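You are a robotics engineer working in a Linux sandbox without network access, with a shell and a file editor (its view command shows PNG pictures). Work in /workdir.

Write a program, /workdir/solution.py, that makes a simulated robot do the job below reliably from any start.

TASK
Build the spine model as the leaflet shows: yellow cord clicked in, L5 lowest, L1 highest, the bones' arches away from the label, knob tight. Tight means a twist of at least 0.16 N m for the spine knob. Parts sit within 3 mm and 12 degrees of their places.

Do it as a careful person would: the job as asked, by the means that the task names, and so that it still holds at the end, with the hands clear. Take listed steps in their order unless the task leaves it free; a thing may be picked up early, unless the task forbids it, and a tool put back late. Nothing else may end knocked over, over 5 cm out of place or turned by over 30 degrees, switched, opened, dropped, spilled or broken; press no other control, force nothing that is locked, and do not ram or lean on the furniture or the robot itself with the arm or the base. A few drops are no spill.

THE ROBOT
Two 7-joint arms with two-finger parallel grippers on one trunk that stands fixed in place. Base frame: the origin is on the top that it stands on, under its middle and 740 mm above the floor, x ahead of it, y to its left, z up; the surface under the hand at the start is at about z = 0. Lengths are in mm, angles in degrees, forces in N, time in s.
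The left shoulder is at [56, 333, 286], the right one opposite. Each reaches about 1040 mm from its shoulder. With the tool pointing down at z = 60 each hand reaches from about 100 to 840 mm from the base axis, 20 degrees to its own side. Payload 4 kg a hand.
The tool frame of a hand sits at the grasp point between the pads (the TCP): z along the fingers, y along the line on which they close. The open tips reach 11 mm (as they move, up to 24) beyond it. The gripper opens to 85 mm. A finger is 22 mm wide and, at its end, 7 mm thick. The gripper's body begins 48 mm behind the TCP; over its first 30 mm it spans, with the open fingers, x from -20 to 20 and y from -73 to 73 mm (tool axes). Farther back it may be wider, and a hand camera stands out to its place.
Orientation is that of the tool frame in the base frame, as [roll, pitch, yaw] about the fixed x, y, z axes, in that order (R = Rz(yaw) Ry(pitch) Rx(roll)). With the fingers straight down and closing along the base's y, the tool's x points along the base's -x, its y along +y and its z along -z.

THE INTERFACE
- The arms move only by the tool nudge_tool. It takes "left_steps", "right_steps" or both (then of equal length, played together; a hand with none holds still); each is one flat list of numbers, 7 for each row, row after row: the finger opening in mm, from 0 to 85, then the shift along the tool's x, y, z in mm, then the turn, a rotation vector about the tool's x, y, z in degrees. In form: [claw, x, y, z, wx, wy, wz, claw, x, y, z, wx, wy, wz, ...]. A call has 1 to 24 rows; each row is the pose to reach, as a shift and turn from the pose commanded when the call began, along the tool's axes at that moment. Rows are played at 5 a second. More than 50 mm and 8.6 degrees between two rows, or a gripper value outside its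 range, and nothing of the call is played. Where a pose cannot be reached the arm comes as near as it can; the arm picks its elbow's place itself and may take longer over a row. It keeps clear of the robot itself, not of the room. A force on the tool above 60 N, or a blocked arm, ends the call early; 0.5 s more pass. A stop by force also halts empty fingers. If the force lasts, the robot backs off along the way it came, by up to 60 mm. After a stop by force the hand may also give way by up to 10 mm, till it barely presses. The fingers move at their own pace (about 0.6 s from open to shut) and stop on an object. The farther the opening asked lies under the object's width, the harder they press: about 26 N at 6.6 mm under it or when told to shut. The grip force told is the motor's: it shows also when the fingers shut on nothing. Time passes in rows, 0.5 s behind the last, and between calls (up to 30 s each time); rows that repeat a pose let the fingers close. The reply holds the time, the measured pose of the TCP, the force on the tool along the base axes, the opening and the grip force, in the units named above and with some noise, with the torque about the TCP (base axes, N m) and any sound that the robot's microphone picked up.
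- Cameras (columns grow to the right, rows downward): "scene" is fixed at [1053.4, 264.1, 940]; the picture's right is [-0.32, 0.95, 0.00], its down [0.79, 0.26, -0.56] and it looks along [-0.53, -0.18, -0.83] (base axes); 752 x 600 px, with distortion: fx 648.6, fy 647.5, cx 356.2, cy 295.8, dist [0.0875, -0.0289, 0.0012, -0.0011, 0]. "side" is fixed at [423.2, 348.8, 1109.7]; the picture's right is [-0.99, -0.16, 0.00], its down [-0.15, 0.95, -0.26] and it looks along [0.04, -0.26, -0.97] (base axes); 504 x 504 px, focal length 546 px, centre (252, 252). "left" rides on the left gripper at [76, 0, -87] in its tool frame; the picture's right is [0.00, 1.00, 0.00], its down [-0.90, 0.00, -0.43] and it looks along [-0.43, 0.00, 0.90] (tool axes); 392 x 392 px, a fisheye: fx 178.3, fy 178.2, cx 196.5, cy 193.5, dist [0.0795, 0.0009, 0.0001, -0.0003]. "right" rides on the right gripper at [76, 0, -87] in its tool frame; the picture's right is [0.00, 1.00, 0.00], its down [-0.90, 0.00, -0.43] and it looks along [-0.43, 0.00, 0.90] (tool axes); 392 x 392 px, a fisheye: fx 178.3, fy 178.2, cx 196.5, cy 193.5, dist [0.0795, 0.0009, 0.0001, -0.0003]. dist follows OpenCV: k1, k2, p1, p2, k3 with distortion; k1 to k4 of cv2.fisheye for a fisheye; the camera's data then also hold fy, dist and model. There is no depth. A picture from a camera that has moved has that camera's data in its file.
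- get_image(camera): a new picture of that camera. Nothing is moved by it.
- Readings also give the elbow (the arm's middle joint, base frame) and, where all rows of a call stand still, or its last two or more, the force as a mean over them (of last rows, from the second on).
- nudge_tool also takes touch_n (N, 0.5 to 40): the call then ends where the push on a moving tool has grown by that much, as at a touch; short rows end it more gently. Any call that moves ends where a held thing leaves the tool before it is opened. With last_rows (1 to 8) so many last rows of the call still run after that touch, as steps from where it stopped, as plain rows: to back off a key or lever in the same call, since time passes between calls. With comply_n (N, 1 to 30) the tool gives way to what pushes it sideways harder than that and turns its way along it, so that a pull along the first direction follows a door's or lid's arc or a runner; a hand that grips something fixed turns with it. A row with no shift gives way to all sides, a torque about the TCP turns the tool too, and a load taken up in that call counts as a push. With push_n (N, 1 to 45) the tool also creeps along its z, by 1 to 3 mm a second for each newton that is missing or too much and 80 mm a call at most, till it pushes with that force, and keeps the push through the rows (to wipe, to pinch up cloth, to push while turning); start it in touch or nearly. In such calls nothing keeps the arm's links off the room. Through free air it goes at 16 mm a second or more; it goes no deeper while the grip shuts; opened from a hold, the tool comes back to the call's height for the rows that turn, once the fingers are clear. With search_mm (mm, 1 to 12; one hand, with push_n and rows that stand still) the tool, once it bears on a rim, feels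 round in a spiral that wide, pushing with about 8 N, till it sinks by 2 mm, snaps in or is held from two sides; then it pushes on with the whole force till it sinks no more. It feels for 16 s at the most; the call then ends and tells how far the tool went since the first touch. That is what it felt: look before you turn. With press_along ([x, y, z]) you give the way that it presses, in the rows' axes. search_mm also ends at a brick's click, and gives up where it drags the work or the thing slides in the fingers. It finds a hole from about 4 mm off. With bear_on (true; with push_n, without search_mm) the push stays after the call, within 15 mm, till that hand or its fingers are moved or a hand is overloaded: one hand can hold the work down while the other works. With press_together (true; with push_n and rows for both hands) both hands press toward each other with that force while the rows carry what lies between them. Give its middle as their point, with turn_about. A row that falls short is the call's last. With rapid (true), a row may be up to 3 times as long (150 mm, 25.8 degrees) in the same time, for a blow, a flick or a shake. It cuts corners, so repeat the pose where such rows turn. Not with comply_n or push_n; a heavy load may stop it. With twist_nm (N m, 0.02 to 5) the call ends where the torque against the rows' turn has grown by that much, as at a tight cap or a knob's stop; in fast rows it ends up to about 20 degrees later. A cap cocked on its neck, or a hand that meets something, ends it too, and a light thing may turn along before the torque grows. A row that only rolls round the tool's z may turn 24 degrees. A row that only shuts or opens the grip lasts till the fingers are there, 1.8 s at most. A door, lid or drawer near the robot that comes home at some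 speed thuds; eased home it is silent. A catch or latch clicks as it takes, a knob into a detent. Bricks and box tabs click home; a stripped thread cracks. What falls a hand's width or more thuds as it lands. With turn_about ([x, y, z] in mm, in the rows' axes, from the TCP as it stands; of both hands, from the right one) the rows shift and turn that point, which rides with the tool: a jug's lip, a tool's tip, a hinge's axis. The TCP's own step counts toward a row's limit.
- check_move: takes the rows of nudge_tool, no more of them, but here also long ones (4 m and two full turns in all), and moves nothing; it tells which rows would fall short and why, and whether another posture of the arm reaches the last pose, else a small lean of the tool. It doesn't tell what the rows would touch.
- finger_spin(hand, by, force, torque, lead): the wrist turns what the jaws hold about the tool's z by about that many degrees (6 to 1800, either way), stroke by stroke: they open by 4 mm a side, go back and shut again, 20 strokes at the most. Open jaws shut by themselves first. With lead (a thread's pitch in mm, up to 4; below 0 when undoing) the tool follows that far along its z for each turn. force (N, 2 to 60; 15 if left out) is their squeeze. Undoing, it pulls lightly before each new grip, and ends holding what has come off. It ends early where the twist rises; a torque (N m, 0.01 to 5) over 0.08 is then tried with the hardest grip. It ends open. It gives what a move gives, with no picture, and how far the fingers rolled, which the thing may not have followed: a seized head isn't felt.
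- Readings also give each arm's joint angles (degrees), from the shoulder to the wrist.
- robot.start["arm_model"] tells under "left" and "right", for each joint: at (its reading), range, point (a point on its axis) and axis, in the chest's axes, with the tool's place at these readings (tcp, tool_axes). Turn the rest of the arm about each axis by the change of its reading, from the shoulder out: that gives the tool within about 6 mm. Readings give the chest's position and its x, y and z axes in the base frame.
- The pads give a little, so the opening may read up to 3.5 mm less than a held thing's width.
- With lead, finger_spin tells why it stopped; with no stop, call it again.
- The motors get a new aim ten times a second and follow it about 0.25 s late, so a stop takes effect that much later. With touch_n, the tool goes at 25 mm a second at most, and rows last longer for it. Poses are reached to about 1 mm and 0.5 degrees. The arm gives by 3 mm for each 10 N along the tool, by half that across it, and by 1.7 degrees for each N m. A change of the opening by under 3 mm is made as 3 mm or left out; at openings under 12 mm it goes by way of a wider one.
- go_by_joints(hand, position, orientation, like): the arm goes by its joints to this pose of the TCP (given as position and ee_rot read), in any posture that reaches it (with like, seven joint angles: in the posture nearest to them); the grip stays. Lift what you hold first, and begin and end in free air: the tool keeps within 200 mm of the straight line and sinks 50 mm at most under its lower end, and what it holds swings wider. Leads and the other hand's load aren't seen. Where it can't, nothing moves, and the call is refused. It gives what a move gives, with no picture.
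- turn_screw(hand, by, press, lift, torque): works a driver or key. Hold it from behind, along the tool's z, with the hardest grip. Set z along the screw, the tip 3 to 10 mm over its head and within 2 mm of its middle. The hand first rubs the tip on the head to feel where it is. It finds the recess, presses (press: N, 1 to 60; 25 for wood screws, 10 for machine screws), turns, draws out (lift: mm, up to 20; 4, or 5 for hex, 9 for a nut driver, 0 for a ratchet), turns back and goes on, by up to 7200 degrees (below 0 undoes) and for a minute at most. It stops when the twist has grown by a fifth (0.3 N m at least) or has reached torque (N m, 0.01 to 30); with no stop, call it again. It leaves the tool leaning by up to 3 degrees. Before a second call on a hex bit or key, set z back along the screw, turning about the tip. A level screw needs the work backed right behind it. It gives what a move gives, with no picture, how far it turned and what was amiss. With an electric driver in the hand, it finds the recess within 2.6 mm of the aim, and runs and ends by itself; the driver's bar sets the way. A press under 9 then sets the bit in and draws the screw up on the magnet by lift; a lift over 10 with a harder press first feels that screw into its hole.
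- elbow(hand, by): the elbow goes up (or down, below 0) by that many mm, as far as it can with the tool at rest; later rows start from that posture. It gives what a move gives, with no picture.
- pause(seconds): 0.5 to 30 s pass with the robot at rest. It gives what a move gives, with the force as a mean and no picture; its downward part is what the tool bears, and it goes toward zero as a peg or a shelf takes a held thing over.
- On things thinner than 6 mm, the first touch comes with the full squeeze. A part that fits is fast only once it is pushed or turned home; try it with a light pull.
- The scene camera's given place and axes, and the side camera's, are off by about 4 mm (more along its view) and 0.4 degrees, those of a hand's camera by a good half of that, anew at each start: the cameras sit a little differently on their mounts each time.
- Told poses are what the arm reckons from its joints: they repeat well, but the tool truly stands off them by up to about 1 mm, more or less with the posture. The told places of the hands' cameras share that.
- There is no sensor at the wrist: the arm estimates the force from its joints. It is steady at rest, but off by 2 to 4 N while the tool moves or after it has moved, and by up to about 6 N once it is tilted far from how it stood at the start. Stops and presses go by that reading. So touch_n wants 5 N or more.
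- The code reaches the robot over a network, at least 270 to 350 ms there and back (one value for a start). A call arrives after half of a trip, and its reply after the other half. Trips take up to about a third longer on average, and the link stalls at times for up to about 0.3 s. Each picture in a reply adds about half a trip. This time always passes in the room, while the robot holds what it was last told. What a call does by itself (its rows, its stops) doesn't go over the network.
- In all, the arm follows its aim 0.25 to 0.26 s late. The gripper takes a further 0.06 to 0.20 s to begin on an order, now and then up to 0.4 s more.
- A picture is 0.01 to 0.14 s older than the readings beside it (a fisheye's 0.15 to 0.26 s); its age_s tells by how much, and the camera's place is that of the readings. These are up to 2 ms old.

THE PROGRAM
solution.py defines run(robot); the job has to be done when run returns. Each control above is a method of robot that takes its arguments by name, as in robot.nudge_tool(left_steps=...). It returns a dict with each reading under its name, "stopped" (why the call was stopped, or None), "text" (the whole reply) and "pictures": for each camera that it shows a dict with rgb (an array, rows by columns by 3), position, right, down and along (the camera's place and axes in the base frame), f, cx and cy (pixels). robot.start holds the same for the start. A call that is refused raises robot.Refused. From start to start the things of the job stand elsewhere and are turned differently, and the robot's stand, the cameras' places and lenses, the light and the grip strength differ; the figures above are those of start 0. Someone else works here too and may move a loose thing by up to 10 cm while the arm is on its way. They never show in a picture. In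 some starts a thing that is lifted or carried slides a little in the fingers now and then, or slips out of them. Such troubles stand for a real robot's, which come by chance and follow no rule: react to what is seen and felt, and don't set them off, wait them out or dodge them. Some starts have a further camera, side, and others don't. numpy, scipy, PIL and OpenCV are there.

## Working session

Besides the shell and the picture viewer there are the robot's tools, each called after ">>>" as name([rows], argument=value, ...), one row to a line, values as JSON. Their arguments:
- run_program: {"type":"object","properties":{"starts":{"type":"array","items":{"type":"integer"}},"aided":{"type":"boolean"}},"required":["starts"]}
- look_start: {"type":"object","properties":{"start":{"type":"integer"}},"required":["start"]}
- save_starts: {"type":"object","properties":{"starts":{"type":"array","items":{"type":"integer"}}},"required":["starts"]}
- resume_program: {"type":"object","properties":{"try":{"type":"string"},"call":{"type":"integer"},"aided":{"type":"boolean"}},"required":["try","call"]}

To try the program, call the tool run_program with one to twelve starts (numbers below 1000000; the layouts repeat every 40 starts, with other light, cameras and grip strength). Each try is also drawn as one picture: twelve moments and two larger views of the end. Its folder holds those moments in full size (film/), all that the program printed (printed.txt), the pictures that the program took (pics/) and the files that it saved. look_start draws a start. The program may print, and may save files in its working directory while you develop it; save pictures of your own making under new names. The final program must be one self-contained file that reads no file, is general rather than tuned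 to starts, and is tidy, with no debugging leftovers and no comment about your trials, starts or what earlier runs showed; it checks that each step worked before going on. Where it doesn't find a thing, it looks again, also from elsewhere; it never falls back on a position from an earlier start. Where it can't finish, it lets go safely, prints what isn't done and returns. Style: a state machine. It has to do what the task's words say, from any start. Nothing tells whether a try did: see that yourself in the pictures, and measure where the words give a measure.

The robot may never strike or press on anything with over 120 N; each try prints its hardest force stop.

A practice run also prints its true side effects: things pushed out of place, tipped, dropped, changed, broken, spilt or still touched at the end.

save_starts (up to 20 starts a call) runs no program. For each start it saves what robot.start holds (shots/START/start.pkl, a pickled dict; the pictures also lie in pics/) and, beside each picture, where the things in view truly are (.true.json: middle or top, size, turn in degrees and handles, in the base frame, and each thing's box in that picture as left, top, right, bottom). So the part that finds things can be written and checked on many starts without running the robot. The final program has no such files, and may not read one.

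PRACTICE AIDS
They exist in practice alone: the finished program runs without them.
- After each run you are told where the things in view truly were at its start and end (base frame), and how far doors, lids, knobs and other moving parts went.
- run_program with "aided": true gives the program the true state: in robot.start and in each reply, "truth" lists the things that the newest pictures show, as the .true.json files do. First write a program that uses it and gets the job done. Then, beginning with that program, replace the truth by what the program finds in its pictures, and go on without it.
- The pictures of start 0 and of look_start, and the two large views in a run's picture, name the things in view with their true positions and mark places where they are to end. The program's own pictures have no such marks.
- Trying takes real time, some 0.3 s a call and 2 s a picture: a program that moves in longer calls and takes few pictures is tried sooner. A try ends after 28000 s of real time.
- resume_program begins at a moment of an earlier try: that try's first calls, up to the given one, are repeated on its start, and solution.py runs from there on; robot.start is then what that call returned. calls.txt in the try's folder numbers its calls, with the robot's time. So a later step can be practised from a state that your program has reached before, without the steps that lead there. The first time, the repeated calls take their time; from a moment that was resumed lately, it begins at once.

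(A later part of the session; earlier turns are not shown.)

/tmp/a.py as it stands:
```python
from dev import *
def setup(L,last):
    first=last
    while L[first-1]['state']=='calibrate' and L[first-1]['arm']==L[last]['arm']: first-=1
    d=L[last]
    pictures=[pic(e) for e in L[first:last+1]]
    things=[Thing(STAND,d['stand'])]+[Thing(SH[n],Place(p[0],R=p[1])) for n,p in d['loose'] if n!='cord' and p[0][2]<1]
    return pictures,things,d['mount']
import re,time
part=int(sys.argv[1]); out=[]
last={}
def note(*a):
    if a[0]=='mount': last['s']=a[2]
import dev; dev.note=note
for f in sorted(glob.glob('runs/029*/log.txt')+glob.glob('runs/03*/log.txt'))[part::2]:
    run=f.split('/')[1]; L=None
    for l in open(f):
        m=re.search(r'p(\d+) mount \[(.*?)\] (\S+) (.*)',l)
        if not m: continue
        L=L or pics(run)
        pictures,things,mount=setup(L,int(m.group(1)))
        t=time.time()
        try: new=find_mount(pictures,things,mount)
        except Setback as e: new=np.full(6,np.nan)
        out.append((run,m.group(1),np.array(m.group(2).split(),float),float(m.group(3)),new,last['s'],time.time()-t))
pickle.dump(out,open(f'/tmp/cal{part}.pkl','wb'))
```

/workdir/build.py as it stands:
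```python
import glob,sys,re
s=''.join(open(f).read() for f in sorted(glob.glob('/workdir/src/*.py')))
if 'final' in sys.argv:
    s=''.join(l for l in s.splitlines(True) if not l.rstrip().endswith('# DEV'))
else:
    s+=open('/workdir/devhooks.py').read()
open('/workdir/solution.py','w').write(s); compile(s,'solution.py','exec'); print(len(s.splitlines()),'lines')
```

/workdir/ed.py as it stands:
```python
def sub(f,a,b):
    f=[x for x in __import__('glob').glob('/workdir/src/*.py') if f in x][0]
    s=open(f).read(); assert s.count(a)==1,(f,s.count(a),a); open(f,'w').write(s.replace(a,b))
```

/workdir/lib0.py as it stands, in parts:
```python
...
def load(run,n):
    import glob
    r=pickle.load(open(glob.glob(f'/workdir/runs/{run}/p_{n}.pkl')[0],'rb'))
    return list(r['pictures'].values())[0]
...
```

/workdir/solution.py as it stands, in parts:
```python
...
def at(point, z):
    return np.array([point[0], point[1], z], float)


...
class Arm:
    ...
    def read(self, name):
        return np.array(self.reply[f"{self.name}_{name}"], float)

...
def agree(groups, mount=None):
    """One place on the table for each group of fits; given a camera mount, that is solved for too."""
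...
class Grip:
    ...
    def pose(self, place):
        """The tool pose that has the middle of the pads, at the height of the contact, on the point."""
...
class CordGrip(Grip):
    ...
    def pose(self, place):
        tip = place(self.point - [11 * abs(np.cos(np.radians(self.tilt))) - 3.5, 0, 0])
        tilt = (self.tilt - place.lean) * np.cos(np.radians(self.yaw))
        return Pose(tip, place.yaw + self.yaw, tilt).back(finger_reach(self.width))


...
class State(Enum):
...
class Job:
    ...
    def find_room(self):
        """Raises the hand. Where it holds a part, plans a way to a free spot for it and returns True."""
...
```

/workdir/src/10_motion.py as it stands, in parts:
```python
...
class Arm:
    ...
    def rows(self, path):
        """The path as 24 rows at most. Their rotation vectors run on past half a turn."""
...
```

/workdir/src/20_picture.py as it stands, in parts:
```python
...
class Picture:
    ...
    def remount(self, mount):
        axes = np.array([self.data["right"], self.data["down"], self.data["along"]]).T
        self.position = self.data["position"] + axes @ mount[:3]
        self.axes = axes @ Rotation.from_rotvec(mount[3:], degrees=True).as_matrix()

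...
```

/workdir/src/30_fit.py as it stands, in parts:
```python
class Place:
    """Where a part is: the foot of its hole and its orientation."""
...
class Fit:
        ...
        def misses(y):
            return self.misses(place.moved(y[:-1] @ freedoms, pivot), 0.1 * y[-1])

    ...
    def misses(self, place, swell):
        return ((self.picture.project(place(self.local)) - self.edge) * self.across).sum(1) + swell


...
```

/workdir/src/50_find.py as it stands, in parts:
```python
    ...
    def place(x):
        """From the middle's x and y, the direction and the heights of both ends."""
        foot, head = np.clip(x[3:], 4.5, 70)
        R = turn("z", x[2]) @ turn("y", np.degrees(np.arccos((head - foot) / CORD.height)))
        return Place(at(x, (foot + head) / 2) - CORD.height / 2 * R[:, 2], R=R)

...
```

```bash
cd /workdir; python - <<'E'
from ed import sub
sub('fit','''                fit.picture.remount(x[:6])
                rows.append(np.sqrt(fit.weight) * fit.misses(place, y[3]))
''','''                fit.picture.remount(x[:6])
                flipped = 180 * round((fit.place.yaw - fits[0].place.yaw) / 180)    # a disc fits either way round
                rows.append(np.sqrt(fit.weight) * fit.misses(Place(place.p, place.yaw + flipped), y[3]))
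''')
E
nproc; (python - 0 < /tmp/a.py & python - 1 < /tmp/a.py; wait); python - <<'E'
import pickle,numpy as np
np.set_printoptions(precision=2,suppress=True,linewidth=170)
R=pickle.load(open('/tmp/cal0.pkl','rb'))+pickle.load(open('/tmp/cal1.pkl','rb'))
old=np.array([r[2] for r in R]); new=np.array([r[4] for r in R]); so=np.array([r[3] for r in R]); sn=np.array([r[5] for r in R]); t=np.array([r[6] for r in R])
print(len(R),'rejected',np.isnan(new[:,0]).sum(),'time',t.mean(),t.max())
print('scatter old',np.percentile(so,[5,50,95,99,100]),'new',np.percentile(sn,[5,50,95,99,100]))
print('max old',np.abs(old).max(0),'\nmax new',np.nanmax(np.abs(new),0))
print('std old',old.std(0),'\nstd new',np.nanstd(new,0))
d=np.abs(new-old)
print('median diff',np.nanmedian(d,0))
for i in np.argsort(-d[:,:2].max(1))[:10]: print(R[i][0],R[i][1],old[i],so[i],new[i],round(sn[i],2))
E
```

```text
2
137 rejected 0 time 4.171921832718119 8.312377691268921
scatter old [0.14 0.17 0.23 0.35 0.66] new [0.15 0.19 0.22 0.24 0.3 ]
max old [ 3.94 12.4   7.87  2.19  0.55  0.53] 
max new [3.94 5.16 8.   0.6  0.55 0.52]
std old [1.39 2.07 3.05 0.26 0.14 0.18] 
std new [1.36 1.46 3.06 0.15 0.14 0.18]
median diff [0.01 0.01 0.04 0.01 0.   0.  ]
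038_start778904 80 [  0.19 -12.4   -1.47  -2.19   0.08  -0.03] 0.37 [-0.26  0.32  2.6  -0.37  0.17 -0.16] 0.16
029_start88 74 [  0.85 -10.6    3.87  -1.68   0.11  -0.22] 0.66 [ 0.33  0.28  3.11 -0.47  0.18 -0.09] 0.17
037_start111 12 [ 2.6  -3.25  1.38 -0.51  0.18 -0.17] 0.32 [ 2.23 -1.09 -0.05 -0.34  0.19 -0.05] 0.18
032_start113 12 [ 3.35 -2.53  1.69 -0.45 -0.08 -0.18] 0.23 [ 2.64 -1.09  1.74 -0.26  0.01 -0.1 ] 0.22
033_start118 51 [-1.21 -1.02 -0.82 -0.33 -0.03  0.1 ] 0.22 [-1.46  0.18 -1.91 -0.2  -0.01  0.12] 0.17
036_start27121 12 [-0.84 -2.43  6.37 -0.25  0.5   0.12] 0.21 [-0.73 -1.39  5.37 -0.17  0.51  0.06] 0.16
033_start111 12 [ 2.46 -2.52 -0.8  -0.53  0.17 -0.03] 0.21 [ 2.18 -1.48 -0.43 -0.41  0.2  -0.02] 0.18
032_start113 40 [ 0.78  1.84 -5.08 -0.2   0.24 -0.08] 0.18 [ 0.73  2.52 -4.53 -0.1   0.22 -0.02] 0.16
029_start88 12 [ 2.37  1.35 -2.37 -0.23  0.17 -0.17] 0.18 [ 2.21  0.87 -3.42 -0.31  0.19 -0.12] 0.2
033_start127 12 [ 1.33 -1.52 -2.28 -0.21  0.17  0.14] 0.22 [ 1.47 -1.04 -2.52 -0.16  0.15  0.14] 0.18
```

```bash
cd /workdir; python - <<'E'
import pickle,numpy as np
np.set_printoptions(precision=2,suppress=True,linewidth=170)
R=pickle.load(open('/tmp/cal0.pkl','rb'))+pickle.load(open('/tmp/cal1.pkl','rb'))
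old=np.array([r[2] for r in R]); new=np.array([r[4] for r in R]); so=np.array([r[3] for r in R]); sn=np.array([r[5] for r in R])
for i in np.argsort(-np.abs(new[:,1]))[:4]: print(R[i][0],R[i][1],old[i],so[i],new[i],round(sn[i],2))
print()
for i in np.argsort(-sn)[:4]: print(R[i][0],R[i][1],old[i],so[i],new[i],round(sn[i],2))
E
cat src/10_motion.py
```

```text
031_start95 12 [-2.2   5.17 -6.07  0.1  -0.05  0.06] 0.2 [-2.2   5.16 -6.11  0.1  -0.05  0.05] 0.21
038_start219379 40 [-1.82  3.52  0.55 -0.1   0.05 -0.14] 0.14 [-1.84  3.46  0.34 -0.11  0.05 -0.14] 0.16
032_start112 12 [ 0.06 -3.47  1.27 -0.23  0.05 -0.1 ] 0.18 [ 0.05 -3.45  1.28 -0.22  0.05 -0.1 ] 0.22
031_start103 12 [-0.67  3.33  1.27 -0.05  0.09 -0.11] 0.14 [-0.67  3.34  1.26 -0.05  0.09 -0.11] 0.16

029_start86 55 [ 0.72  1.39  0.62 -0.28  0.02  0.4 ] 0.26 [ 0.71  1.41  0.59 -0.27  0.02  0.39] 0.3
033_start122 76 [ 1.32  1.04 -3.82 -0.19  0.15  0.02] 0.14 [ 1.3   0.94 -4.14 -0.21  0.15  0.02] 0.24
031_start83 12 [-0.88 -0.66  1.28  0.2   0.28  0.16] 0.22 [-0.88 -0.65  1.29  0.2   0.29  0.18] 0.23
036_start81404 12 [ 1.49  2.45 -2.95 -0.07  0.18 -0.43] 0.18 [ 1.5   2.46 -2.98 -0.06  0.17 -0.43] 0.23
"""Builds the spine model: finds the parts with the hand cameras and threads them on in the leaflet's order."""
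from contextlib import suppress
from enum import Enum, auto
from itertools import islice, product

import cv2
import numpy as np
from scipy import ndimage
from scipy.optimize import linear_sum_assignment, minimize
from scipy.spatial import cKDTree, distance
from scipy.spatial.transform import Rotation

# Moving the arms. Lengths are in mm and angles in degrees, in the base frame.

UP = np.array([0.0, 0.0, 1.0])
FINGERS_DOWN = np.diag([-1.0, 1.0, -1.0])
TRAVEL_Z = 305.0
HIGH_Z = 380.0


def turn(axis, degrees):
    return Rotation.from_euler(axis, degrees, degrees=True).as_matrix()


def heading(degrees):
    return np.array([np.cos(np.radians(degrees)), np.sin(np.radians(degrees)), 0.0])


def bearing(vector):
    return float(np.degrees(np.arctan2(vector[1], vector[0])))


def wrap(degrees, period=360.0):
    return (degrees + period / 2) % period - period / 2


def at(point, z):
    return np.array([point[0], point[1], z], float)


def apart(a, b):
    return float(np.hypot(a[0] - b[0], a[1] - b[1]))


class Setback(Exception):
    """A step did not work; the state machine decides how to go on."""


class Pose:
    """A tool pose. The camera looks along yaw; a positive tilt swings the fingers that way."""

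    def __init__(self, p, yaw, tilt=0.0):
        self.p, self.yaw, self.tilt = np.array(p, float), float(yaw), float(tilt)
        self.R = turn("z", yaw) @ turn("y", -tilt) @ FINGERS_DOWN

    def moved(self, shift):
        return Pose(self.p + shift, self.yaw, self.tilt)

    def level(self, z):
        return Pose(at(self.p, z), self.yaw, self.tilt)

    def back(self, distance):
        return self.moved(-distance * self.R[:, 2])


def pose_like(p, R, yaw):
    """The pose nearest to the axes R, with its yaw on the turn nearest to the given one."""
    yaw += wrap(bearing(R[:, 1]) - 90 - yaw)
    return Pose(p, yaw, np.degrees(np.arctan2(R[:, 2] @ heading(yaw), -R[2, 2])))


def line(a, b, step=45.0):
    n = int(np.ceil(max(np.linalg.norm(b.p - a.p) / step, np.hypot(b.yaw - a.yaw, b.tilt - a.tilt) / 8.2, 1)))
    return [Pose(a.p + t * (b.p - a.p), a.yaw + t * (b.yaw - a.yaw), a.tilt + t * (b.tilt - a.tilt))
            for t in np.arange(1, n + 1) / n]


class Arm:
    """One arm. Keeps track of the commanded pose and plays paths as rows."""

    def __init__(self, robot, name):
        self.robot, self.name = robot, name
        self.sign = 1 if name == "left" else -1
        model = robot.start["arm_model"][name]
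        joints = np.array(model["point"]) + robot.start["chest position"]
        self.shoulder = at(joints[0], joints[1][2])
        self.upper_arm, self.forearm = np.linalg.norm(joints[[3, 5]] - joints[[1, 3]], axis=1)
        self.span = self.upper_arm + self.forearm - 8
        self.hand_length = np.linalg.norm(np.array(model["tcp"]) - model["point"][5])
        self.parking = self.aloft(62, 150)
        self.reply = robot.start
        self.opening = 85.0
        self.mount = np.zeros(6)
        self.parked = self.calibrated = False
        self.adopt()

    def read(self, name):
        return np.array(self.reply[f"{self.name}_{name}"], float)

    def measured(self):
        return self.read("position"), turn("xyz", self.read("ee_rot"))

    def adopt(self):
        """Takes the measured pose as the commanded one."""
        p, self.R = self.measured()
        roll = 165 - self.read("joint angles")[6]
        self.pose = pose_like(p, self.R, bearing(p - self.shoulder) + self.sign * roll)

    def roll(self, pose):
        """How far the wrist is wound: 0 with the camera toward the shoulder, usable from about 10 to 330."""
        return self.sign * (pose.yaw - bearing(pose.p - self.shoulder))

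    def wound(self, pose):
        """The same pose with its yaw on the turn that the wrist can take."""
        roll = self.roll(pose)
        return Pose(pose.p, pose.yaw + self.sign * (wrap(roll - 170) + 170 - roll), pose.tilt)

    def aloft(self, outward, roll):
        """A high pose at an easy distance, swung so many degrees out to the arm's own side."""
        return Pose(at(self.shoulder, HIGH_Z) + 470 * heading(self.sign * outward), self.sign * (outward + roll))

    def wrist(self, pose):
        return pose.back(self.hand_length).p

    def stretch(self, pose):
        return float(np.linalg.norm(self.wrist(pose) - self.shoulder))

    def reaches(self, pose):
        return (self.stretch(pose) < self.span - 3 and apart(self.wrist(pose), self.shoulder) > 225
                and abs(wrap(self.roll(pose) - 170)) < 168)

    def links(self, pose):
        """Points along the upper arm and the forearm, with the elbow somewhat short of its highest."""
        length, wrist = self.stretch(pose), self.wrist(pose)
        way = (wrist - self.shoulder) / length
        along = (length ** 2 + self.upper_arm ** 2 - self.forearm ** 2) / (2 * length)
        rise = (UP - way[2] * way) / np.linalg.norm(UP - way[2] * way)
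        elbow = self.shoulder + along * way + 0.7 * np.sqrt(max(self.upper_arm ** 2 - along ** 2, 0)) * rise
        return np.r_[np.linspace(self.shoulder, elbow, 14)[3:], np.linspace(elbow, wrist, 12)]

    def above(self, pose, z=TRAVEL_Z):
        """The pose raised to z, drawn toward the shoulder as far as the reach demands."""
        pose = pose.level(z)
        inward = -heading(bearing(pose.p - self.shoulder))
        for _ in range(80):
            if self.stretch(pose) < self.span - 12:
                break
            pose = pose.moved(5 * inward)
        return pose

    def arc(self, a, b, bow=0.0):
        """A swing about the shoulder, bowed to one side by so many millimetres."""
        ends = np.array([[apart(q.p, self.shoulder), bearing(q.p - self.shoulder), q.p[2], q.yaw, q.tilt]
                         for q in (a, b)])
        change = ends[1] - ends[0]
        length = np.linalg.norm([change[0], np.radians(change[1]) * ends[:, 0].max(), change[2]])
        n = int(np.ceil(max((length + np.pi * abs(bow)) / 45, np.hypot(change[3], change[4]) / 8.2, 1)))
        shares, aside = np.arange(1, n + 1) / n, bow * heading(bearing(b.p - a.p) + 90)
        return [Pose(at(self.shoulder, z) + r * heading(az) + np.sin(np.pi * share) * aside, yaw, tilt)
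                for share, (r, az, z, yaw, tilt) in zip(shares, ends[0] + shares[:, None] * change)]

    def route(self, a, b):
        """Up to travel height, across, and down to b."""
        top_a = self.above(a, max(a.p[2], TRAVEL_Z))
        top_b = self.above(b, max(b.p[2], TRAVEL_Z))
        path = line(a, top_a) if np.linalg.norm(top_a.p - a.p) > 3 else []
        path += self.arc(top_a, top_b)
        return path + (line(top_b, b) if np.linalg.norm(top_b.p - b.p) > 0.1 else [])

    def rows(self, path):
        """The path as 24 rows at most. Their rotation vectors run on past half a turn."""
        rows, spin = [], np.zeros(3)
        for q in path:
            short = Rotation.from_matrix(self.R.T @ q.R).as_rotvec(degrees=True)
            same = short * (1 + np.array([[0], [-360], [360]]) / (np.linalg.norm(short) + 1e-9))
            spin = same[np.argmin(np.linalg.norm(same - spin, axis=1))]
            rows.append([self.opening, *(self.R.T @ (q.p - self.pose.p)), *spin])
        kept = np.linspace(0, len(rows) - 1, 25)[1:].round().astype(int) if len(rows) > 24 else slice(None)
        return {f"{self.name}_steps": np.array(rows)[kept].ravel().tolist()}

    def can(self, path):
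        """Asks the robot whether the arm can follow the path from where it is."""
        try:
            verdict = self.robot.check_move(**self.rows(path))["text"]
        except self.robot.Refused as refusal:
            verdict = f"would fall short: {refusal}"
        if "fall short" in verdict: note('  cannot', len(path), verdict[:260])  # DEV
        return "fall short" not in verdict

    def follow(self, path, opening=None, rest=1, **options):
        """Plays a path. Returns False where it ended early."""
        if opening is not None:
            self.opening = float(opening)
        path = list(path) + [path[-1]] * rest
        self.parked = False
        for first in range(0, len(path), 24):
            part = path[first:first + 24]
            self.reply = self.robot.nudge_tool(**self.rows(part), **options)
            if self.reply["stopped"] or "out of reach" in self.reply["text"]:
                if not options: note('  short', self.name, part[-1].p, self.roll(part[-1]), part[-1].tilt, self.measured()[0], self.read('joint angles'), self.read('elbow'), self.reply['text'].split('chest axes')[-1][40:])  # DEV
                self.adopt()
                return False
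            self.pose, self.R = part[-1], part[-1].R
        return True

    def mend_drift(self, tolerance):
        """At rest in free air, the measured position shows where the commanded one really is."""
        drift = self.read("position") - self.pose.p
        if np.linalg.norm(drift) > tolerance:
            note('  drift', self.name, drift)  # DEV
            self.pose = self.pose.moved(drift)

    def unfold(self, pose):
        """Goes to a high pose by the joints, into the elbow-up posture that all paths reckon with."""
        pose = self.wound(pose)
        like = [-self.sign * bearing(pose.p - self.shoulder), 20, 0, 80, 0, 80, 180 - self.roll(pose)]
        self.reply = self.robot.go_by_joints(
            hand=self.name, position=pose.p.tolist(), like=like,
            orientation=Rotation.from_matrix(pose.R).as_euler("xyz", degrees=True).tolist())
        self.parked = False
        self.adopt()

    def untwist(self):
        """Close to the shoulder the upper arm can tip over backward and stay so; this rights it."""
        outward = self.sign * bearing(self.pose.p - self.shoulder)
        if abs(wrap(self.read("joint angles")[0] + outward)) > 100:
            note('UNTWIST', self.name, self.pose.p, self.read("joint angles"))  # DEV
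            self.move(line(self.pose, self.above(self.pose, HIGH_Z)))
            self.unfold(self.aloft(np.clip(outward, -50, 60), self.roll(self.pose)))
            note('  untwisted', self.pose.p, self.read("joint angles"))  # DEV

    def raise_elbow(self):
        """Long rolls of the wrist swing the elbow aside; this brings it up again."""
        way, elbow = self.wrist(self.pose) - self.shoulder, self.read("elbow") - self.shoulder
        side = np.cross(UP, way)
        if abs(elbow @ side) > 0.7 * (elbow @ np.cross(way, side)) / np.linalg.norm(way):
            with suppress(self.robot.Refused):
                self.reply = self.robot.elbow(hand=self.name, by=300)

    def spin(self, degrees, **options):
        self.reply = self.robot.finger_spin(hand=self.name, by=degrees, **options)
        self.opening = min(self.width(), 85.0)
        self.adopt()
        return self.reply

    def go(self, pose, step=45.0, **options):
        return self.follow(line(self.pose, pose, step), **options)

    def move(self, path, **options):
        if not self.follow(path, **options):
            raise Setback(f"the {self.name} arm did not get where it was sent")

    def travel(self, pose, **options):
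        self.move(self.route(self.pose, pose), **options)
        self.mend_drift(2.5)
        self.raise_elbow()

    def rise(self):
        """Goes up to travel height, straight up at first. A tilted hand rights itself where the wrist demands it."""
        if self.pose.p[2] < TRAVEL_Z - 1:
            clear = self.pose.level(min(self.pose.p[2] + 90, TRAVEL_Z))
            clear = clear if self.reaches(clear) else self.pose
            upright = self.above(Pose(clear.p, clear.yaw))
            ways = [line(self.pose, clear, 30) + line(clear, top) for top in (self.above(clear), upright)]
            self.move(ways[0] if abs(clear.tilt) < 5 else next(filter(self.can, ways), line(self.pose, upright)))

    def park(self):
        """Swings the arm out to its own side, clear of the table."""
        if not self.parked:
            self.travel(self.parking)
            self.parked = True

    def grip(self, opening):
        self.follow([self.pose], opening=opening)
        return self.width()

    def width(self):
        return float(self.read("gripper_width"))

    def look(self):
        """A picture from the hand's camera."""
        picture = self.robot.get_image(camera=self.name)["pictures"][self.name]
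        return Picture(picture, self.mount, self.width())
```

```bash
cd /workdir; python - <<'E'
from ed import sub
sub('job','''            layout.trouble = at(self.arm.pose.p, 0)
        if self.find_room():
''','''            layout.trouble = at(self.arm.pose.p, 0)
        if self.failed in (State.THREAD, State.PLUG_IN, State.PUT_ON_KNOB) and self.hold and self.setbacks > 1:
            self.arm.calibrated = False
        if self.find_room():
''')
E
grep -n "least_squares" src/*; python build.py; python -c "import ast;ast.parse(open('solution.py').read())"
python -c "
for n in (778904,10026,31267,52948,74189,96510,183071,274992,391233,526714,683795,809996): print(n,n%40)"
```

```text
1922 lines
778904 24
10026 26
31267 27
52948 28
74189 29
96510 30
183071 31
274992 32
391233 33
526714 34
683795 35
809996 36
```

>>> run_program(starts=[778904,10026,31267,52948,74189,96510,183071,274992,391233,526714,683795,809996])

```text
start 778904: the program ran to its end; ended at 951 s after 386 calls; force stops 0; side effects: none; picture: runs/039_start778904/film.png
truly, at the start (base frame, mm): spine stand middle [596.0, 10.0, 121.0], turned 84.0 degrees; sacrum middle [345.0, 264.0, 18.0], turned 159.0 degrees; spinal disc middle [473.0, -19.0, 5.0], turned 79.0 degrees; vertebra middle [748.0, 70.0, 15.0], turned -29.0 degrees; spinal disc middle [389.0, 73.0, 5.0], turned 93.0 degrees; vertebra middle [771.0, -79.0, 15.0], turned 158.0 degrees; spinal disc middle [177.0, 94.0, 5.0], turned 170.0 degrees; vertebra middle [573.0, 205.0, 15.0], turned 120.0 degrees; spinal disc middle [413.0, 178.0, 5.0], turned 172.0 degrees; vertebra middle [452.0, -133.0, 15.0], turned 71.0 degrees; spinal disc middle [203.0, -208.0, 5.0], turned -34.0 degrees; vertebra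 middle [898.0, 131.0, 15.0], turned 114.0 degrees; spinal disc middle [476.0, 63.0, 5.0], turned -169.0 degrees; yellow nerve cord middle [186.0, 22.0, 96.0], turned -100.0 degrees; spine knob middle [405.0, -11.0, 8.0], turned 80.0 degrees; leaflet middle [754.0, -281.0, 133.0], turned -175.0 degrees
truly, at the end (base frame, mm): spine stand middle [596.0, 10.0, 121.0], turned 84.0 degrees; sacrum middle [585.0, 10.0, 38.0], turned 89.0 degrees; spinal disc middle [596.0, 10.0, 61.0], turned -91.0 degrees; vertebra middle [572.0, 13.0, 80.0], turned 84.0 degrees; spinal disc middle [596.0, 10.0, 126.0], turned 88.0 degrees; vertebra middle [571.0, 13.0, 113.0], turned 84.0 degrees; spinal disc middle [596.0, 10.0, 192.0], turned -92.0 degrees; vertebra middle [571.0, 13.0, 146.0], turned 84.0 degrees; spinal disc middle [596.0, 10.0, 159.0], turned -96.0 degrees; vertebra middle [571.0, 13.0, 179.0], turned 82.0 degrees; spinal disc middle [596.0, 10.0, 225.0], turned -97.0 degrees; vertebra middle [570.0, 13.0, 212.0], turned 82.0 degrees; spinal disc middle [596.0, 10.0, 93.0], turned 84.0 degrees; yellow nerve cord middle [568.0, 10.0, 134.0], turned -107.0 degrees; spine knob middle [596.0, 10.0, 238.0], turned -136.0 degrees; muscle stimulator middle [295.0, -790.0, 37.0], turned 0.0 degrees
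The spine model is built.

start 10026: the program ran to its end; ended at 1040 s after 387 calls; force stops 0; side effects: none; picture: runs/039_start10026/film.png
truly, at the start (base frame, mm): spine stand middle [532.0, 163.0, 121.0], turned -148.0 degrees; sacrum middle [354.0, -178.0, 18.0], turned -16.0 degrees; spinal disc middle [192.0, 222.0, 5.0], turned 121.0 degrees; vertebra middle [808.0, -76.0, 15.0], turned 93.0 degrees; spinal disc middle [285.0, 63.0, 5.0], turned -175.0 degrees; vertebra middle [680.0, -76.0, 15.0], turned -169.0 degrees; spinal disc middle [138.0, -198.0, 5.0], turned 19.0 degrees; vertebra middle [716.0, 109.0, 15.0], turned -59.0 degrees; spinal disc middle [508.0, 28.0, 5.0], turned 12.0 degrees; vertebra middle [555.0, -80.0, 15.0], turned 24.0 degrees; spinal disc middle [398.0, 149.0, 5.0], turned -5.0 degrees; vertebra middle [943.0, 39.0, 15.0], turned -152.0 degrees; spinal disc middle [147.0, 41.0, 5.0], turned 116.0 degrees; yellow nerve cord middle [164.0, -41.0, 96.0], turned -73.0 degrees; spine knob middle [170.0, 127.0, 8.0], turned 125.0 degrees; leaflet middle [697.0, -287.0, 133.0], turned -174.0 degrees
truly, at the end (base frame, mm): spine stand middle [532.0, 163.0, 121.0], turned -148.0 degrees; sacrum middle [539.0, 154.0, 38.0], turned -147.0 degrees; spinal disc middle [532.0, 162.0, 225.0], turned -150.0 degrees; vertebra middle [545.0, 141.0, 80.0], turned -150.0 degrees; spinal disc middle [532.0, 162.0, 126.0], turned 32.0 degrees; vertebra middle [545.0, 141.0, 113.0], turned -149.0 degrees; spinal disc middle [532.0, 162.0, 192.0], turned -150.0 degrees; vertebra middle [546.0, 140.0, 146.0], turned -149.0 degrees; spinal disc middle [532.0, 163.0, 93.0], turned -147.0 degrees; vertebra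 middle [545.0, 141.0, 179.0], turned -149.0 degrees; spinal disc middle [532.0, 163.0, 61.0], turned -143.0 degrees; vertebra middle [546.0, 140.0, 212.0], turned -148.0 degrees; spinal disc middle [533.0, 162.0, 159.0], turned -147.0 degrees; yellow nerve cord middle [548.0, 139.0, 134.0], turned 49.0 degrees; spine knob middle [532.0, 163.0, 238.0], turned -74.0 degrees; muscle stimulator middle [245.0, -790.0, 37.0], turned 0.0 degrees
The spine model is built.

start 31267: the program ran to its end; ended at 1028 s after 397 calls; force stops 0; side effects: none; picture: runs/039_start31267/film.png
truly, at the start (base frame, mm): spine stand middle [474.0, -65.0, 121.0], turned 3.0 degrees; sacrum middle [325.0, -48.0, 18.0], turned 75.0 degrees; spinal disc middle [576.0, 246.0, 5.0], turned 87.0 degrees; vertebra middle [785.0, 182.0, 15.0], turned -9.0 degrees; spinal disc middle [379.0, 125.0, 5.0], turned -138.0 degrees; vertebra middle [798.0, -75.0, 15.0], turned 12.0 degrees; spinal disc middle [196.0, 247.0, 5.0], turned -73.0 degrees; vertebra middle [633.0, 75.0, 15.0], turned -16.0 degrees; spinal disc middle [530.0, 131.0, 5.0], turned -48.0 degrees; vertebra middle [621.0, -80.0, 15.0], turned 160.0 degrees; spinal disc middle [276.0, 101.0, 5.0], turned 75.0 degrees; vertebra middle [935.0, 11.0, 15.0], turned -179.0 degrees; spinal disc middle [160.0, 148.0, 5.0], turned 46.0 degrees; yellow nerve cord middle [190.0, 26.0, 96.0], turned -120.0 degrees; spine knob middle [207.0, -205.0, 8.0], turned -151.0 degrees; cord block middle [190.0, 26.0, 16.0], turned 150.0 degrees
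truly, at the end (base frame, mm): spine stand middle [474.0, -65.0, 121.0], turned 3.0 degrees; sacrum middle [474.0, -54.0, 38.0], turned 2.0 degrees; spinal disc middle [474.0, -65.0, 159.0], turned 1.0 degrees; vertebra middle [472.0, -41.0, 80.0], turned 3.0 degrees; spinal disc middle [474.0, -65.0, 93.0], turned -171.0 degrees; vertebra middle [470.0, -40.0, 113.0], turned 9.0 degrees; spinal disc middle [474.0, -65.0, 225.0], turned -177.0 degrees; vertebra middle [473.0, -40.0, 146.0], turned 3.0 degrees; spinal disc middle [474.0, -65.0, 61.0], turned -180.0 degrees; vertebra middle [472.0, -40.0, 179.0], turned 4.0 degrees; spinal disc middle [474.0, -65.0, 126.0], turned 1.0 degrees; vertebra middle [472.0, -39.0, 212.0], turned 3.0 degrees; spinal disc middle [474.0, -65.0, 192.0], turned 3.0 degrees; yellow nerve cord middle [473.0, -37.0, 134.0], turned 153.0 degrees; spine knob middle [474.0, -65.0, 238.0], turned -30.0 degrees; muscle stimulator middle [295.0, -790.0, 37.0], turned 0.0 degrees
The spine model is built.

start 52948: the program ran to its end; ended at 1041 s after 409 calls; force stops 0; side effects: none; picture: runs/039_start52948/film.png
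truly, at the start (base frame, mm): spine stand middle [436.0, 33.0, 121.0], turned -173.0 degrees; sacrum middle [98.0, -2.0, 18.0], turned -77.0 degrees; spinal disc middle [215.0, -57.0, 5.0], turned 84.0 degrees; vertebra middle [621.0, 54.0, 15.0], turned -96.0 degrees; spinal disc middle [402.0, -197.0, 5.0], turned 68.0 degrees; vertebra middle [727.0, -89.0, 15.0], turned -68.0 degrees; spinal disc middle [205.0, 37.0, 5.0], turned -171.0 degrees; vertebra middle [440.0, 204.0, 15.0], turned -68.0 degrees; spinal disc middle [299.0, 158.0, 5.0], turned 37.0 degrees; vertebra middle [596.0, -84.0, 15.0], turned 46.0 degrees; spinal disc middle [175.0, 220.0, 5.0], turned 113.0 degrees; vertebra middle [872.0, 155.0, 15.0], turned 128.0 degrees; spinal disc middle [286.0, -168.0, 5.0], turned 147.0 degrees; yellow nerve cord middle [301.0, -63.0, 96.0], turned -88.0 degrees; spine knob middle [280.0, 45.0, 8.0], turned -168.0 degrees; cord block middle [301.0, -63.0, 16.0], turned -178.0 degrees
truly, at the end (base frame, mm): spine stand middle [436.0, 33.0, 121.0], turned -173.0 degrees; sacrum middle [437.0, 22.0, 38.0], turned -174.0 degrees; spinal disc middle [436.0, 33.0, 159.0], turned -172.0 degrees; vertebra middle [439.0, 8.0, 80.0], turned -173.0 degrees; spinal disc middle [436.0, 34.0, 126.0], turned 9.0 degrees; vertebra middle [437.0, 8.0, 113.0], turned -176.0 degrees; spinal disc middle [436.0, 33.0, 93.0], turned 5.0 degrees; vertebra middle [440.0, 8.0, 146.0], turned -170.0 degrees; spinal disc middle [436.0, 33.0, 61.0], turned -173.0 degrees; vertebra middle [439.0, 8.0, 179.0], turned -172.0 degrees; spinal disc middle [436.0, 34.0, 225.0], turned -172.0 degrees; vertebra middle [440.0, 8.0, 212.0], turned -172.0 degrees; spinal disc middle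 [436.0, 33.0, 192.0], turned -172.0 degrees; yellow nerve cord middle [439.0, 5.0, 134.0], turned 9.0 degrees; spine knob middle [436.0, 33.0, 238.0], turned 41.0 degrees; muscle stimulator middle [245.0, -790.0, 37.0], turned 0.0 degrees
The spine model is built.

start 74189: the program ran to its end; ended at 1026 s after 404 calls; force stops 0; side effects: none; picture: runs/039_start74189/film.png
truly, at the start (base frame, mm): spine stand middle [508.0, 27.0, 121.0], turned 178.0 degrees; sacrum middle [379.0, -144.0, 18.0], turned 84.0 degrees; spinal disc middle [450.0, 152.0, 5.0], turned 116.0 degrees; vertebra middle [770.0, 77.0, 15.0], turned 137.0 degrees; spinal disc middle [270.0, 240.0, 5.0], turned 82.0 degrees; vertebra middle [482.0, 254.0, 15.0], turned -16.0 degrees; spinal disc middle [339.0, 91.0, 5.0], turned 99.0 degrees; vertebra middle [732.0, -107.0, 15.0], turned 171.0 degrees; spinal disc middle [629.0, 154.0, 5.0], turned -19.0 degrees; vertebra middle [540.0, -107.0, 15.0], turned -98.0 degrees; spinal disc middle [315.0, -1.0, 5.0], turned 157.0 degrees; vertebra middle [896.0, -88.0, 15.0], turned 171.0 degrees; spinal disc middle [167.0, -134.0, 5.0], turned -117.0 degrees; yellow nerve cord middle [189.0, 12.0, 96.0], turned -116.0 degrees; spine knob middle [290.0, -59.0, 8.0], turned 11.0 degrees; leaflet middle [723.0, -282.0, 133.0], turned 178.0 degrees
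truly, at the end (base frame, mm): spine stand middle [508.0, 27.0, 121.0], turned 178.0 degrees; sacrum middle [508.0, 16.0, 38.0], turned 180.0 degrees; spinal disc middle [508.0, 27.0, 61.0], turned 180.0 degrees; vertebra middle [506.0, 2.0, 80.0], turned 176.0 degrees; spinal disc middle [508.0, 27.0, 192.0], turned -179.0 degrees; vertebra middle [507.0, 2.0, 113.0], turned 177.0 degrees; spinal disc middle [508.0, 27.0, 126.0], turned 178.0 degrees; vertebra middle [508.0, 2.0, 146.0], turned 180.0 degrees; spinal disc middle [508.0, 27.0, 93.0], turned -4.0 degrees; vertebra middle [507.0, 1.0, 179.0], turned 178.0 degrees; spinal disc middle [508.0, 27.0, 159.0], turned 175.0 degrees; vertebra middle [508.0, 1.0, 212.0], turned 178.0 degrees; spinal disc middle [508.0, 27.0, 225.0], turned -1.0 degrees; yellow nerve cord middle [508.0, -1.0, 134.0], turned -28.0 degrees; spine knob middle [508.0, 27.0, 238.0], turned 138.0 degrees; muscle stimulator middle [295.0, -790.0, 37.0], turned 0.0 degrees
The spine model is built.

start 96510: the program ran to its end; ended at 1003 s after 402 calls; force stops 0; side effects: none; picture: runs/039_start96510/film.png
truly, at the start (base frame, mm): spine stand middle [467.0, 32.0, 121.0], turned 179.0 degrees; sacrum middle [383.0, -184.0, 18.0], turned -150.0 degrees; spinal disc middle [350.0, 23.0, 5.0], turned 140.0 degrees; vertebra middle [664.0, 214.0, 15.0], turned -29.0 degrees; spinal disc middle [486.0, -122.0, 5.0], turned -166.0 degrees; vertebra middle [768.0, -79.0, 15.0], turned -16.0 degrees; spinal disc middle [141.0, -54.0, 5.0], turned -61.0 degrees; vertebra middle [497.0, 196.0, 15.0], turned 113.0 degrees; spinal disc middle [197.0, 139.0, 5.0], turned -134.0 degrees; vertebra middle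 [630.0, -30.0, 15.0], turned 151.0 degrees; spinal disc middle [348.0, 229.0, 5.0], turned 59.0 degrees; vertebra middle [798.0, 44.0, 15.0], turned -84.0 degrees; spinal disc middle [315.0, 121.0, 5.0], turned -14.0 degrees; yellow nerve cord middle [243.0, -81.0, 96.0], turned -73.0 degrees; spine knob middle [255.0, 64.0, 8.0], turned 172.0 degrees; cord block middle [243.0, -81.0, 16.0], turned -163.0 degrees
truly, at the end (base frame, mm): spine stand middle [533.0, 69.0, 121.0], turned 164.0 degrees; sacrum middle [530.0, 58.0, 38.0], turned 164.0 degrees; spinal disc middle [533.0, 69.0, 61.0], turned 166.0 degrees; vertebra middle [523.0, 46.0, 80.0], turned 158.0 degrees; spinal disc middle [533.0, 69.0, 159.0], turned 163.0 degrees; vertebra middle [526.0, 45.0, 113.0], turned 163.0 degrees; spinal disc middle [532.0, 69.0, 225.0], turned -16.0 degrees; vertebra middle [527.0, 44.0, 146.0], turned 167.0 degrees; spinal disc middle [532.0, 69.0, 192.0], turned -16.0 degrees; vertebra middle [526.0, 44.0, 179.0], turned 163.0 degrees; spinal disc middle [532.0, 69.0, 126.0], turned 164.0 degrees; vertebra middle [526.0, 44.0, 212.0], turned 164.0 degrees; spinal disc middle [532.0, 69.0, 93.0], turned -15.0 degrees; yellow nerve cord middle [525.0, 42.0, 134.0], turned 1.0 degrees; spine knob middle [533.0, 69.0, 238.0], turned -41.0 degrees; muscle stimulator middle [245.0, -790.0, 37.0], turned 0.0 degrees
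The stand seems to have been moved.
The spine model is built.

start 183071: the program ran to its end; ended at 1013 s after 394 calls; force stops 0; side effects: none; picture: runs/039_start183071/film.png
truly, at the start (base frame, mm): spine stand middle [437.0, 192.0, 121.0], turned 99.0 degrees; sacrum middle [293.0, -145.0, 18.0], turned -159.0 degrees; spinal disc middle [610.0, 192.0, 5.0], turned 169.0 degrees; vertebra middle [716.0, -31.0, 15.0], turned -91.0 degrees; spinal disc middle [281.0, 196.0, 5.0], turned 168.0 degrees; vertebra middle [889.0, 126.0, 15.0], turned -79.0 degrees; spinal disc middle [230.0, 61.0, 5.0], turned 4.0 degrees; vertebra middle [505.0, 33.0, 15.0], turned 32.0 degrees; spinal disc middle [388.0, -114.0, 5.0], turned -73.0 degrees; vertebra middle [570.0, -91.0, 15.0], turned -88.0 degrees; spinal disc middle [370.0, 68.0, 5.0], turned -27.0 degrees; vertebra middle [837.0, -73.0, 15.0], turned -14.0 degrees; spinal disc middle [156.0, 107.0, 5.0], turned 148.0 degrees; yellow nerve cord middle [162.0, -94.0, 96.0], turned -113.0 degrees; spine knob middle [104.0, 43.0, 8.0], turned -82.0 degrees; cord block middle [162.0, -94.0, 16.0], turned 157.0 degrees
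truly, at the end (base frame, mm): spine stand middle [437.0, 192.0, 121.0], turned 99.0 degrees; sacrum middle [426.0, 190.0, 38.0], turned 98.0 degrees; spinal disc middle [437.0, 192.0, 126.0], turned 101.0 degrees; vertebra middle [413.0, 188.0, 80.0], turned 98.0 degrees; spinal disc middle [437.0, 191.0, 93.0], turned 98.0 degrees; vertebra middle [412.0, 187.0, 113.0], turned 98.0 degrees; spinal disc middle [437.0, 191.0, 159.0], turned 102.0 degrees; vertebra middle [412.0, 187.0, 146.0], turned 101.0 degrees; spinal disc middle [437.0, 192.0, 225.0], turned -80.0 degrees; vertebra middle [412.0, 187.0, 179.0], turned 99.0 degrees; spinal disc middle [437.0, 192.0, 61.0], turned 98.0 degrees; vertebra middle [411.0, 188.0, 212.0], turned 98.0 degrees; spinal disc middle [437.0, 192.0, 192.0], turned 99.0 degrees; yellow nerve cord middle [409.0, 188.0, 134.0], turned -105.0 degrees; spine knob middle [437.0, 192.0, 238.0], turned -52.0 degrees; muscle stimulator middle [245.0, -790.0, 37.0], turned 0.0 degrees
The spine model is built.

start 274992: the program ran to its end; ended at 1042 s after 401 calls; force stops 0; side effects: none; picture: runs/039_start274992/film.png
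truly, at the start (base frame, mm): spine stand middle [452.0, 39.0, 121.0], turned 168.0 degrees; sacrum middle [442.0, -121.0, 18.0], turned 36.0 degrees; spinal disc middle [342.0, 173.0, 5.0], turned -69.0 degrees; vertebra middle [609.0, 230.0, 15.0], turned -115.0 degrees; spinal disc middle [430.0, 196.0, 5.0], turned -88.0 degrees; vertebra middle [810.0, -85.0, 15.0], turned -149.0 degrees; spinal disc middle [208.0, 148.0, 5.0], turned 43.0 degrees; vertebra middle [634.0, 70.0, 15.0], turned 14.0 degrees; spinal disc middle [291.0, -39.0, 5.0], turned -150.0 degrees; vertebra middle [765.0, 261.0, 15.0], turned -38.0 degrees; spinal disc middle [173.0, -150.0, 5.0], turned -24.0 degrees; vertebra middle [618.0, -67.0, 15.0], turned -161.0 degrees; spinal disc middle [281.0, 63.0, 5.0], turned -128.0 degrees; yellow nerve cord middle [302.0, -129.0, 96.0], turned -72.0 degrees; spine knob middle [160.0, -63.0, 8.0], turned -88.0 degrees; cord block middle [302.0, -129.0, 16.0], turned -162.0 degrees
truly, at the end (base frame, mm): spine stand middle [452.0, 39.0, 121.0], turned 168.0 degrees; sacrum middle [450.0, 28.0, 38.0], turned 169.0 degrees; spinal disc middle [452.0, 38.0, 126.0], turned -15.0 degrees; vertebra middle [446.0, 15.0, 80.0], turned 166.0 degrees; spinal disc middle [452.0, 38.0, 61.0], turned -11.0 degrees; vertebra middle [447.0, 14.0, 113.0], turned 168.0 degrees; spinal disc middle [452.0, 39.0, 192.0], turned 168.0 degrees; vertebra middle [446.0, 14.0, 146.0], turned 165.0 degrees; spinal disc middle [453.0, 39.0, 159.0], turned -12.0 degrees; vertebra middle [447.0, 14.0, 179.0], turned 168.0 degrees; spinal disc middle [452.0, 39.0, 225.0], turned 167.0 degrees; vertebra middle [448.0, 13.0, 212.0], turned 169.0 degrees; spinal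 disc middle [452.0, 38.0, 93.0], turned -12.0 degrees; yellow nerve cord middle [447.0, 11.0, 134.0], turned 6.0 degrees; spine knob middle [452.0, 39.0, 238.0], turned 57.0 degrees; muscle stimulator middle [295.0, -790.0, 37.0], turned 0.0 degrees
Setback in pick: the L4 has slipped from the fingers.
The spine model is built.

start 391233: the program ran to its end; ended at 1051 s after 409 calls; force stops 0; side effects: none; picture: runs/039_start391233/film.png
truly, at the start (base frame, mm): spine stand middle [447.0, 27.0, 121.0], turned -178.0 degrees; sacrum middle [427.0, -117.0, 18.0], turned -40.0 degrees; spinal disc middle [568.0, 207.0, 5.0], turned -27.0 degrees; vertebra middle [698.0, 86.0, 15.0], turned -87.0 degrees; spinal disc middle [412.0, 157.0, 5.0], turned -21.0 degrees; vertebra middle [705.0, -70.0, 15.0], turned -15.0 degrees; spinal disc middle [331.0, 95.0, 5.0], turned 34.0 degrees; vertebra middle [586.0, 67.0, 15.0], turned 173.0 degrees; spinal disc middle [324.0, -73.0, 5.0], turned -159.0 degrees; vertebra middle [594.0, -95.0, 15.0], turned 178.0 degrees; spinal disc middle [169.0, -110.0, 5.0], turned -3.0 degrees; vertebra middle [860.0, 36.0, 15.0], turned -97.0 degrees; spinal disc middle [255.0, 111.0, 5.0], turned -27.0 degrees; yellow nerve cord middle [122.0, -9.0, 96.0], turned -125.0 degrees; spine knob middle [214.0, 21.0, 8.0], turned 14.0 degrees; leaflet middle [714.0, -281.0, 133.0], turned 173.0 degrees
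truly, at the end (base frame, mm): spine stand middle [447.0, 27.0, 121.0], turned -178.0 degrees; sacrum middle [448.0, 16.0, 38.0], turned -179.0 degrees; spinal disc middle [447.0, 27.0, 192.0], turned 2.0 degrees; vertebra middle [448.0, 2.0, 80.0], turned -179.0 degrees; spinal disc middle [447.0, 27.0, 93.0], turned -3.0 degrees; vertebra middle [446.0, 2.0, 113.0], turned 177.0 degrees; spinal disc middle [447.0, 27.0, 61.0], turned -177.0 degrees; vertebra middle [449.0, 1.0, 146.0], turned -176.0 degrees; spinal disc middle [447.0, 27.0, 126.0], turned 2.0 degrees; vertebra middle [448.0, 2.0, 179.0], turned -178.0 degrees; spinal disc middle [447.0, 27.0, 225.0], turned -178.0 degrees; vertebra middle [449.0, 1.0, 212.0], turned -176.0 degrees; spinal disc middle [447.0, 27.0, 159.0], turned -1.0 degrees; yellow nerve cord middle [448.0, -1.0, 134.0], turned -93.0 degrees; spine knob middle [447.0, 27.0, 238.0], turned 158.0 degrees; muscle stimulator middle [245.0, -790.0, 37.0], turned 0.0 degrees
Setback in pick: the L3 has slipped from the fingers.
Setback in carry: the L1 has slipped from the fingers.
The spine model is built.

start 526714: the program ran to its end; ended at 1007 s after 386 calls; force stops 0; side effects: none; picture: runs/039_start526714/film.png
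truly, at the start (base frame, mm): spine stand middle [445.0, 35.0, 121.0], turned 77.0 degrees; sacrum middle [364.0, -186.0, 18.0], turned 109.0 degrees; spinal disc middle [225.0, 2.0, 5.0], turned -40.0 degrees; vertebra middle [715.0, 269.0, 15.0], turned 18.0 degrees; spinal disc middle [253.0, 267.0, 5.0], turned -5.0 degrees; vertebra middle [620.0, 89.0, 15.0], turned -27.0 degrees; spinal disc middle [378.0, -86.0, 5.0], turned -122.0 degrees; vertebra middle [340.0, 172.0, 15.0], turned 4.0 degrees; spinal disc middle [273.0, -125.0, 5.0], turned 162.0 degrees; vertebra middle [484.0, 227.0, 15.0], turned -134.0 degrees; spinal disc middle [298.0, 69.0, 5.0], turned -94.0 degrees; vertebra middle [760.0, 55.0, 15.0], turned -22.0 degrees; spinal disc middle [217.0, 180.0, 5.0], turned 39.0 degrees; yellow nerve cord middle [143.0, -32.0, 96.0], turned -86.0 degrees; spine knob middle [126.0, 141.0, 8.0], turned 138.0 degrees; leaflet middle [644.0, -280.0, 133.0], turned 180.0 degrees
truly, at the end (base frame, mm): spine stand middle [445.0, 35.0, 121.0], turned 77.0 degrees; sacrum middle [434.0, 38.0, 38.0], turned 75.0 degrees; spinal disc middle [445.0, 35.0, 159.0], turned -103.0 degrees; vertebra middle [421.0, 40.0, 80.0], turned 77.0 degrees; spinal disc middle [446.0, 35.0, 225.0], turned -103.0 degrees; vertebra middle [421.0, 40.0, 113.0], turned 77.0 degrees; spinal disc middle [446.0, 35.0, 61.0], turned -105.0 degrees; vertebra middle [421.0, 41.0, 146.0], turned 75.0 degrees; spinal disc middle [445.0, 34.0, 126.0], turned 75.0 degrees; vertebra middle [420.0, 41.0, 179.0], turned 76.0 degrees; spinal disc middle [446.0, 34.0, 93.0], turned 77.0 degrees; vertebra middle [420.0, 41.0, 212.0], turned 76.0 degrees; spinal disc middle [445.0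, 35.0, 192.0], turned 77.0 degrees; yellow nerve cord middle [418.0, 42.0, 134.0], turned -99.0 degrees; spine knob middle [445.0, 35.0, 238.0], turned 2.0 degrees; muscle stimulator middle [245.0, -790.0, 37.0], turned 0.0 degrees
The disc seems to have been moved.
The spine model is built.

start 683795: the program ran to its end; ended at 963 s after 374 calls; force stops 0; side effects: none; picture: runs/039_start683795/film.png
truly, at the start (base frame, mm): spine stand middle [416.0, 23.0, 121.0], turned -176.0 degrees; sacrum middle [261.0, 56.0, 18.0], turned -139.0 degrees; spinal disc middle [335.0, -104.0, 5.0], turned 54.0 degrees; vertebra middle [623.0, 87.0, 15.0], turned -1.0 degrees; spinal disc middle [85.0, 56.0, 5.0], turned 111.0 degrees; vertebra middle [691.0, -56.0, 15.0], turned 176.0 degrees; spinal disc middle [185.0, -182.0, 5.0], turned -85.0 degrees; vertebra middle [437.0, 166.0, 15.0], turned -14.0 degrees; spinal disc middle [495.0, -109.0, 5.0], turned -150.0 degrees; vertebra middle [553.0, -20.0, 15.0], turned -180.0 degrees; spinal disc middle [339.0, 165.0, 5.0], turned -61.0 degrees; vertebra middle [832.0, 39.0, 15.0], turned -35.0 degrees; spinal disc middle [168.0, 62.0, 5.0], turned 175.0 degrees; yellow nerve cord middle [302.0, -192.0, 96.0], turned -103.0 degrees; spine knob middle [197.0, 282.0, 8.0], turned -116.0 degrees; cord block middle [302.0, -192.0, 16.0], turned 167.0 degrees
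truly, at the end (base frame, mm): spine stand middle [415.0, 24.0, 121.0], turned -179.0 degrees; sacrum middle [416.0, 13.0, 38.0], turned -179.0 degrees; spinal disc middle [416.0, 24.0, 126.0], turned 2.0 degrees; vertebra middle [414.0, -1.0, 80.0], turned 176.0 degrees; spinal disc middle [416.0, 24.0, 225.0], turned -178.0 degrees; vertebra middle [416.0, -1.0, 113.0], turned -179.0 degrees; spinal disc middle [415.0, 24.0, 192.0], turned 3.0 degrees; vertebra middle [416.0, -2.0, 146.0], turned -177.0 degrees; spinal disc middle [415.0, 24.0, 61.0], turned -4.0 degrees; vertebra middle [417.0, -2.0, 179.0], turned -178.0 degrees; spinal disc middle [415.0, 24.0, 93.0], turned 1.0 degrees; vertebra middle [416.0, -2.0, 212.0], turned -178.0 degrees; spinal disc middle [415.0, 24.0, 159.0], turned -177.0 degrees; yellow nerve cord middle [416.0, -4.0, 134.0], turned -10.0 degrees; spine knob middle [415.0, 24.0, 238.0], turned 61.0 degrees; muscle stimulator middle [245.0, -790.0, 37.0], turned 0.0 degrees
The spine model is built.

start 809996: the program ran to its end; ended at 1123 s after 420 calls; force stops 0; side effects: none; picture: runs/039_start809996/film.png
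truly, at the start (base frame, mm): spine stand middle [436.0, 36.0, 121.0], turned -79.0 degrees; sacrum middle [308.0, 52.0, 18.0], turned 108.0 degrees; spinal disc middle [382.0, 228.0, 5.0], turned -3.0 degrees; vertebra middle [658.0, 240.0, 15.0], turned 14.0 degrees; spinal disc middle [308.0, 199.0, 5.0], turned -155.0 degrees; vertebra middle [714.0, 5.0, 15.0], turned -179.0 degrees; spinal disc middle [162.0, -138.0, 5.0], turned -119.0 degrees; vertebra middle [585.0, 88.0, 15.0], turned -81.0 degrees; spinal disc middle [510.0, 199.0, 5.0], turned -39.0 degrees; vertebra middle [584.0, -44.0, 15.0], turned -114.0 degrees; spinal disc middle [170.0, 177.0, 5.0], turned -2.0 degrees; vertebra middle [891.0, 117.0, 15.0], turned -29.0 degrees; spinal disc middle [291.0, -137.0, 5.0], turned 23.0 degrees; yellow nerve cord middle [148.0, -40.0, 96.0], turned -113.0 degrees; spine knob middle [220.0, 108.0, 8.0], turned -110.0 degrees; leaflet middle [613.0, -254.0, 133.0], turned -179.0 degrees
truly, at the end (base frame, mm): spine stand middle [436.0, 36.0, 121.0], turned -80.0 degrees; sacrum middle [447.0, 38.0, 38.0], turned -81.0 degrees; spinal disc middle [436.0, 36.0, 93.0], turned -79.0 degrees; vertebra middle [460.0, 41.0, 80.0], turned -80.0 degrees; spinal disc middle [436.0, 36.0, 126.0], turned 100.0 degrees; vertebra middle [460.0, 41.0, 113.0], turned -80.0 degrees; spinal disc middle [435.0, 36.0, 192.0], turned -79.0 degrees; vertebra middle [460.0, 40.0, 146.0], turned -80.0 degrees; spinal disc middle [435.0, 36.0, 61.0], turned 100.0 degrees; vertebra middle [460.0, 41.0, 179.0], turned -80.0 degrees; spinal disc middle [435.0, 36.0, 225.0], turned 101.0 degrees; vertebra middle [461.0, 40.0, 212.0], turned -80.0 degrees; spinal disc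 middle [436.0, 36.0, 159.0], turned -80.0 degrees; yellow nerve cord middle [463.0, 40.0, 134.0], turned 78.0 degrees; spine knob middle [436.0, 36.0, 238.0], turned 123.0 degrees; muscle stimulator middle [245.0, -790.0, 37.0], turned 0.0 degrees
Setback in approach: the L4 is not where it was.
Setback in carry: the L4 has slipped from the fingers.
The spine model is built.
```

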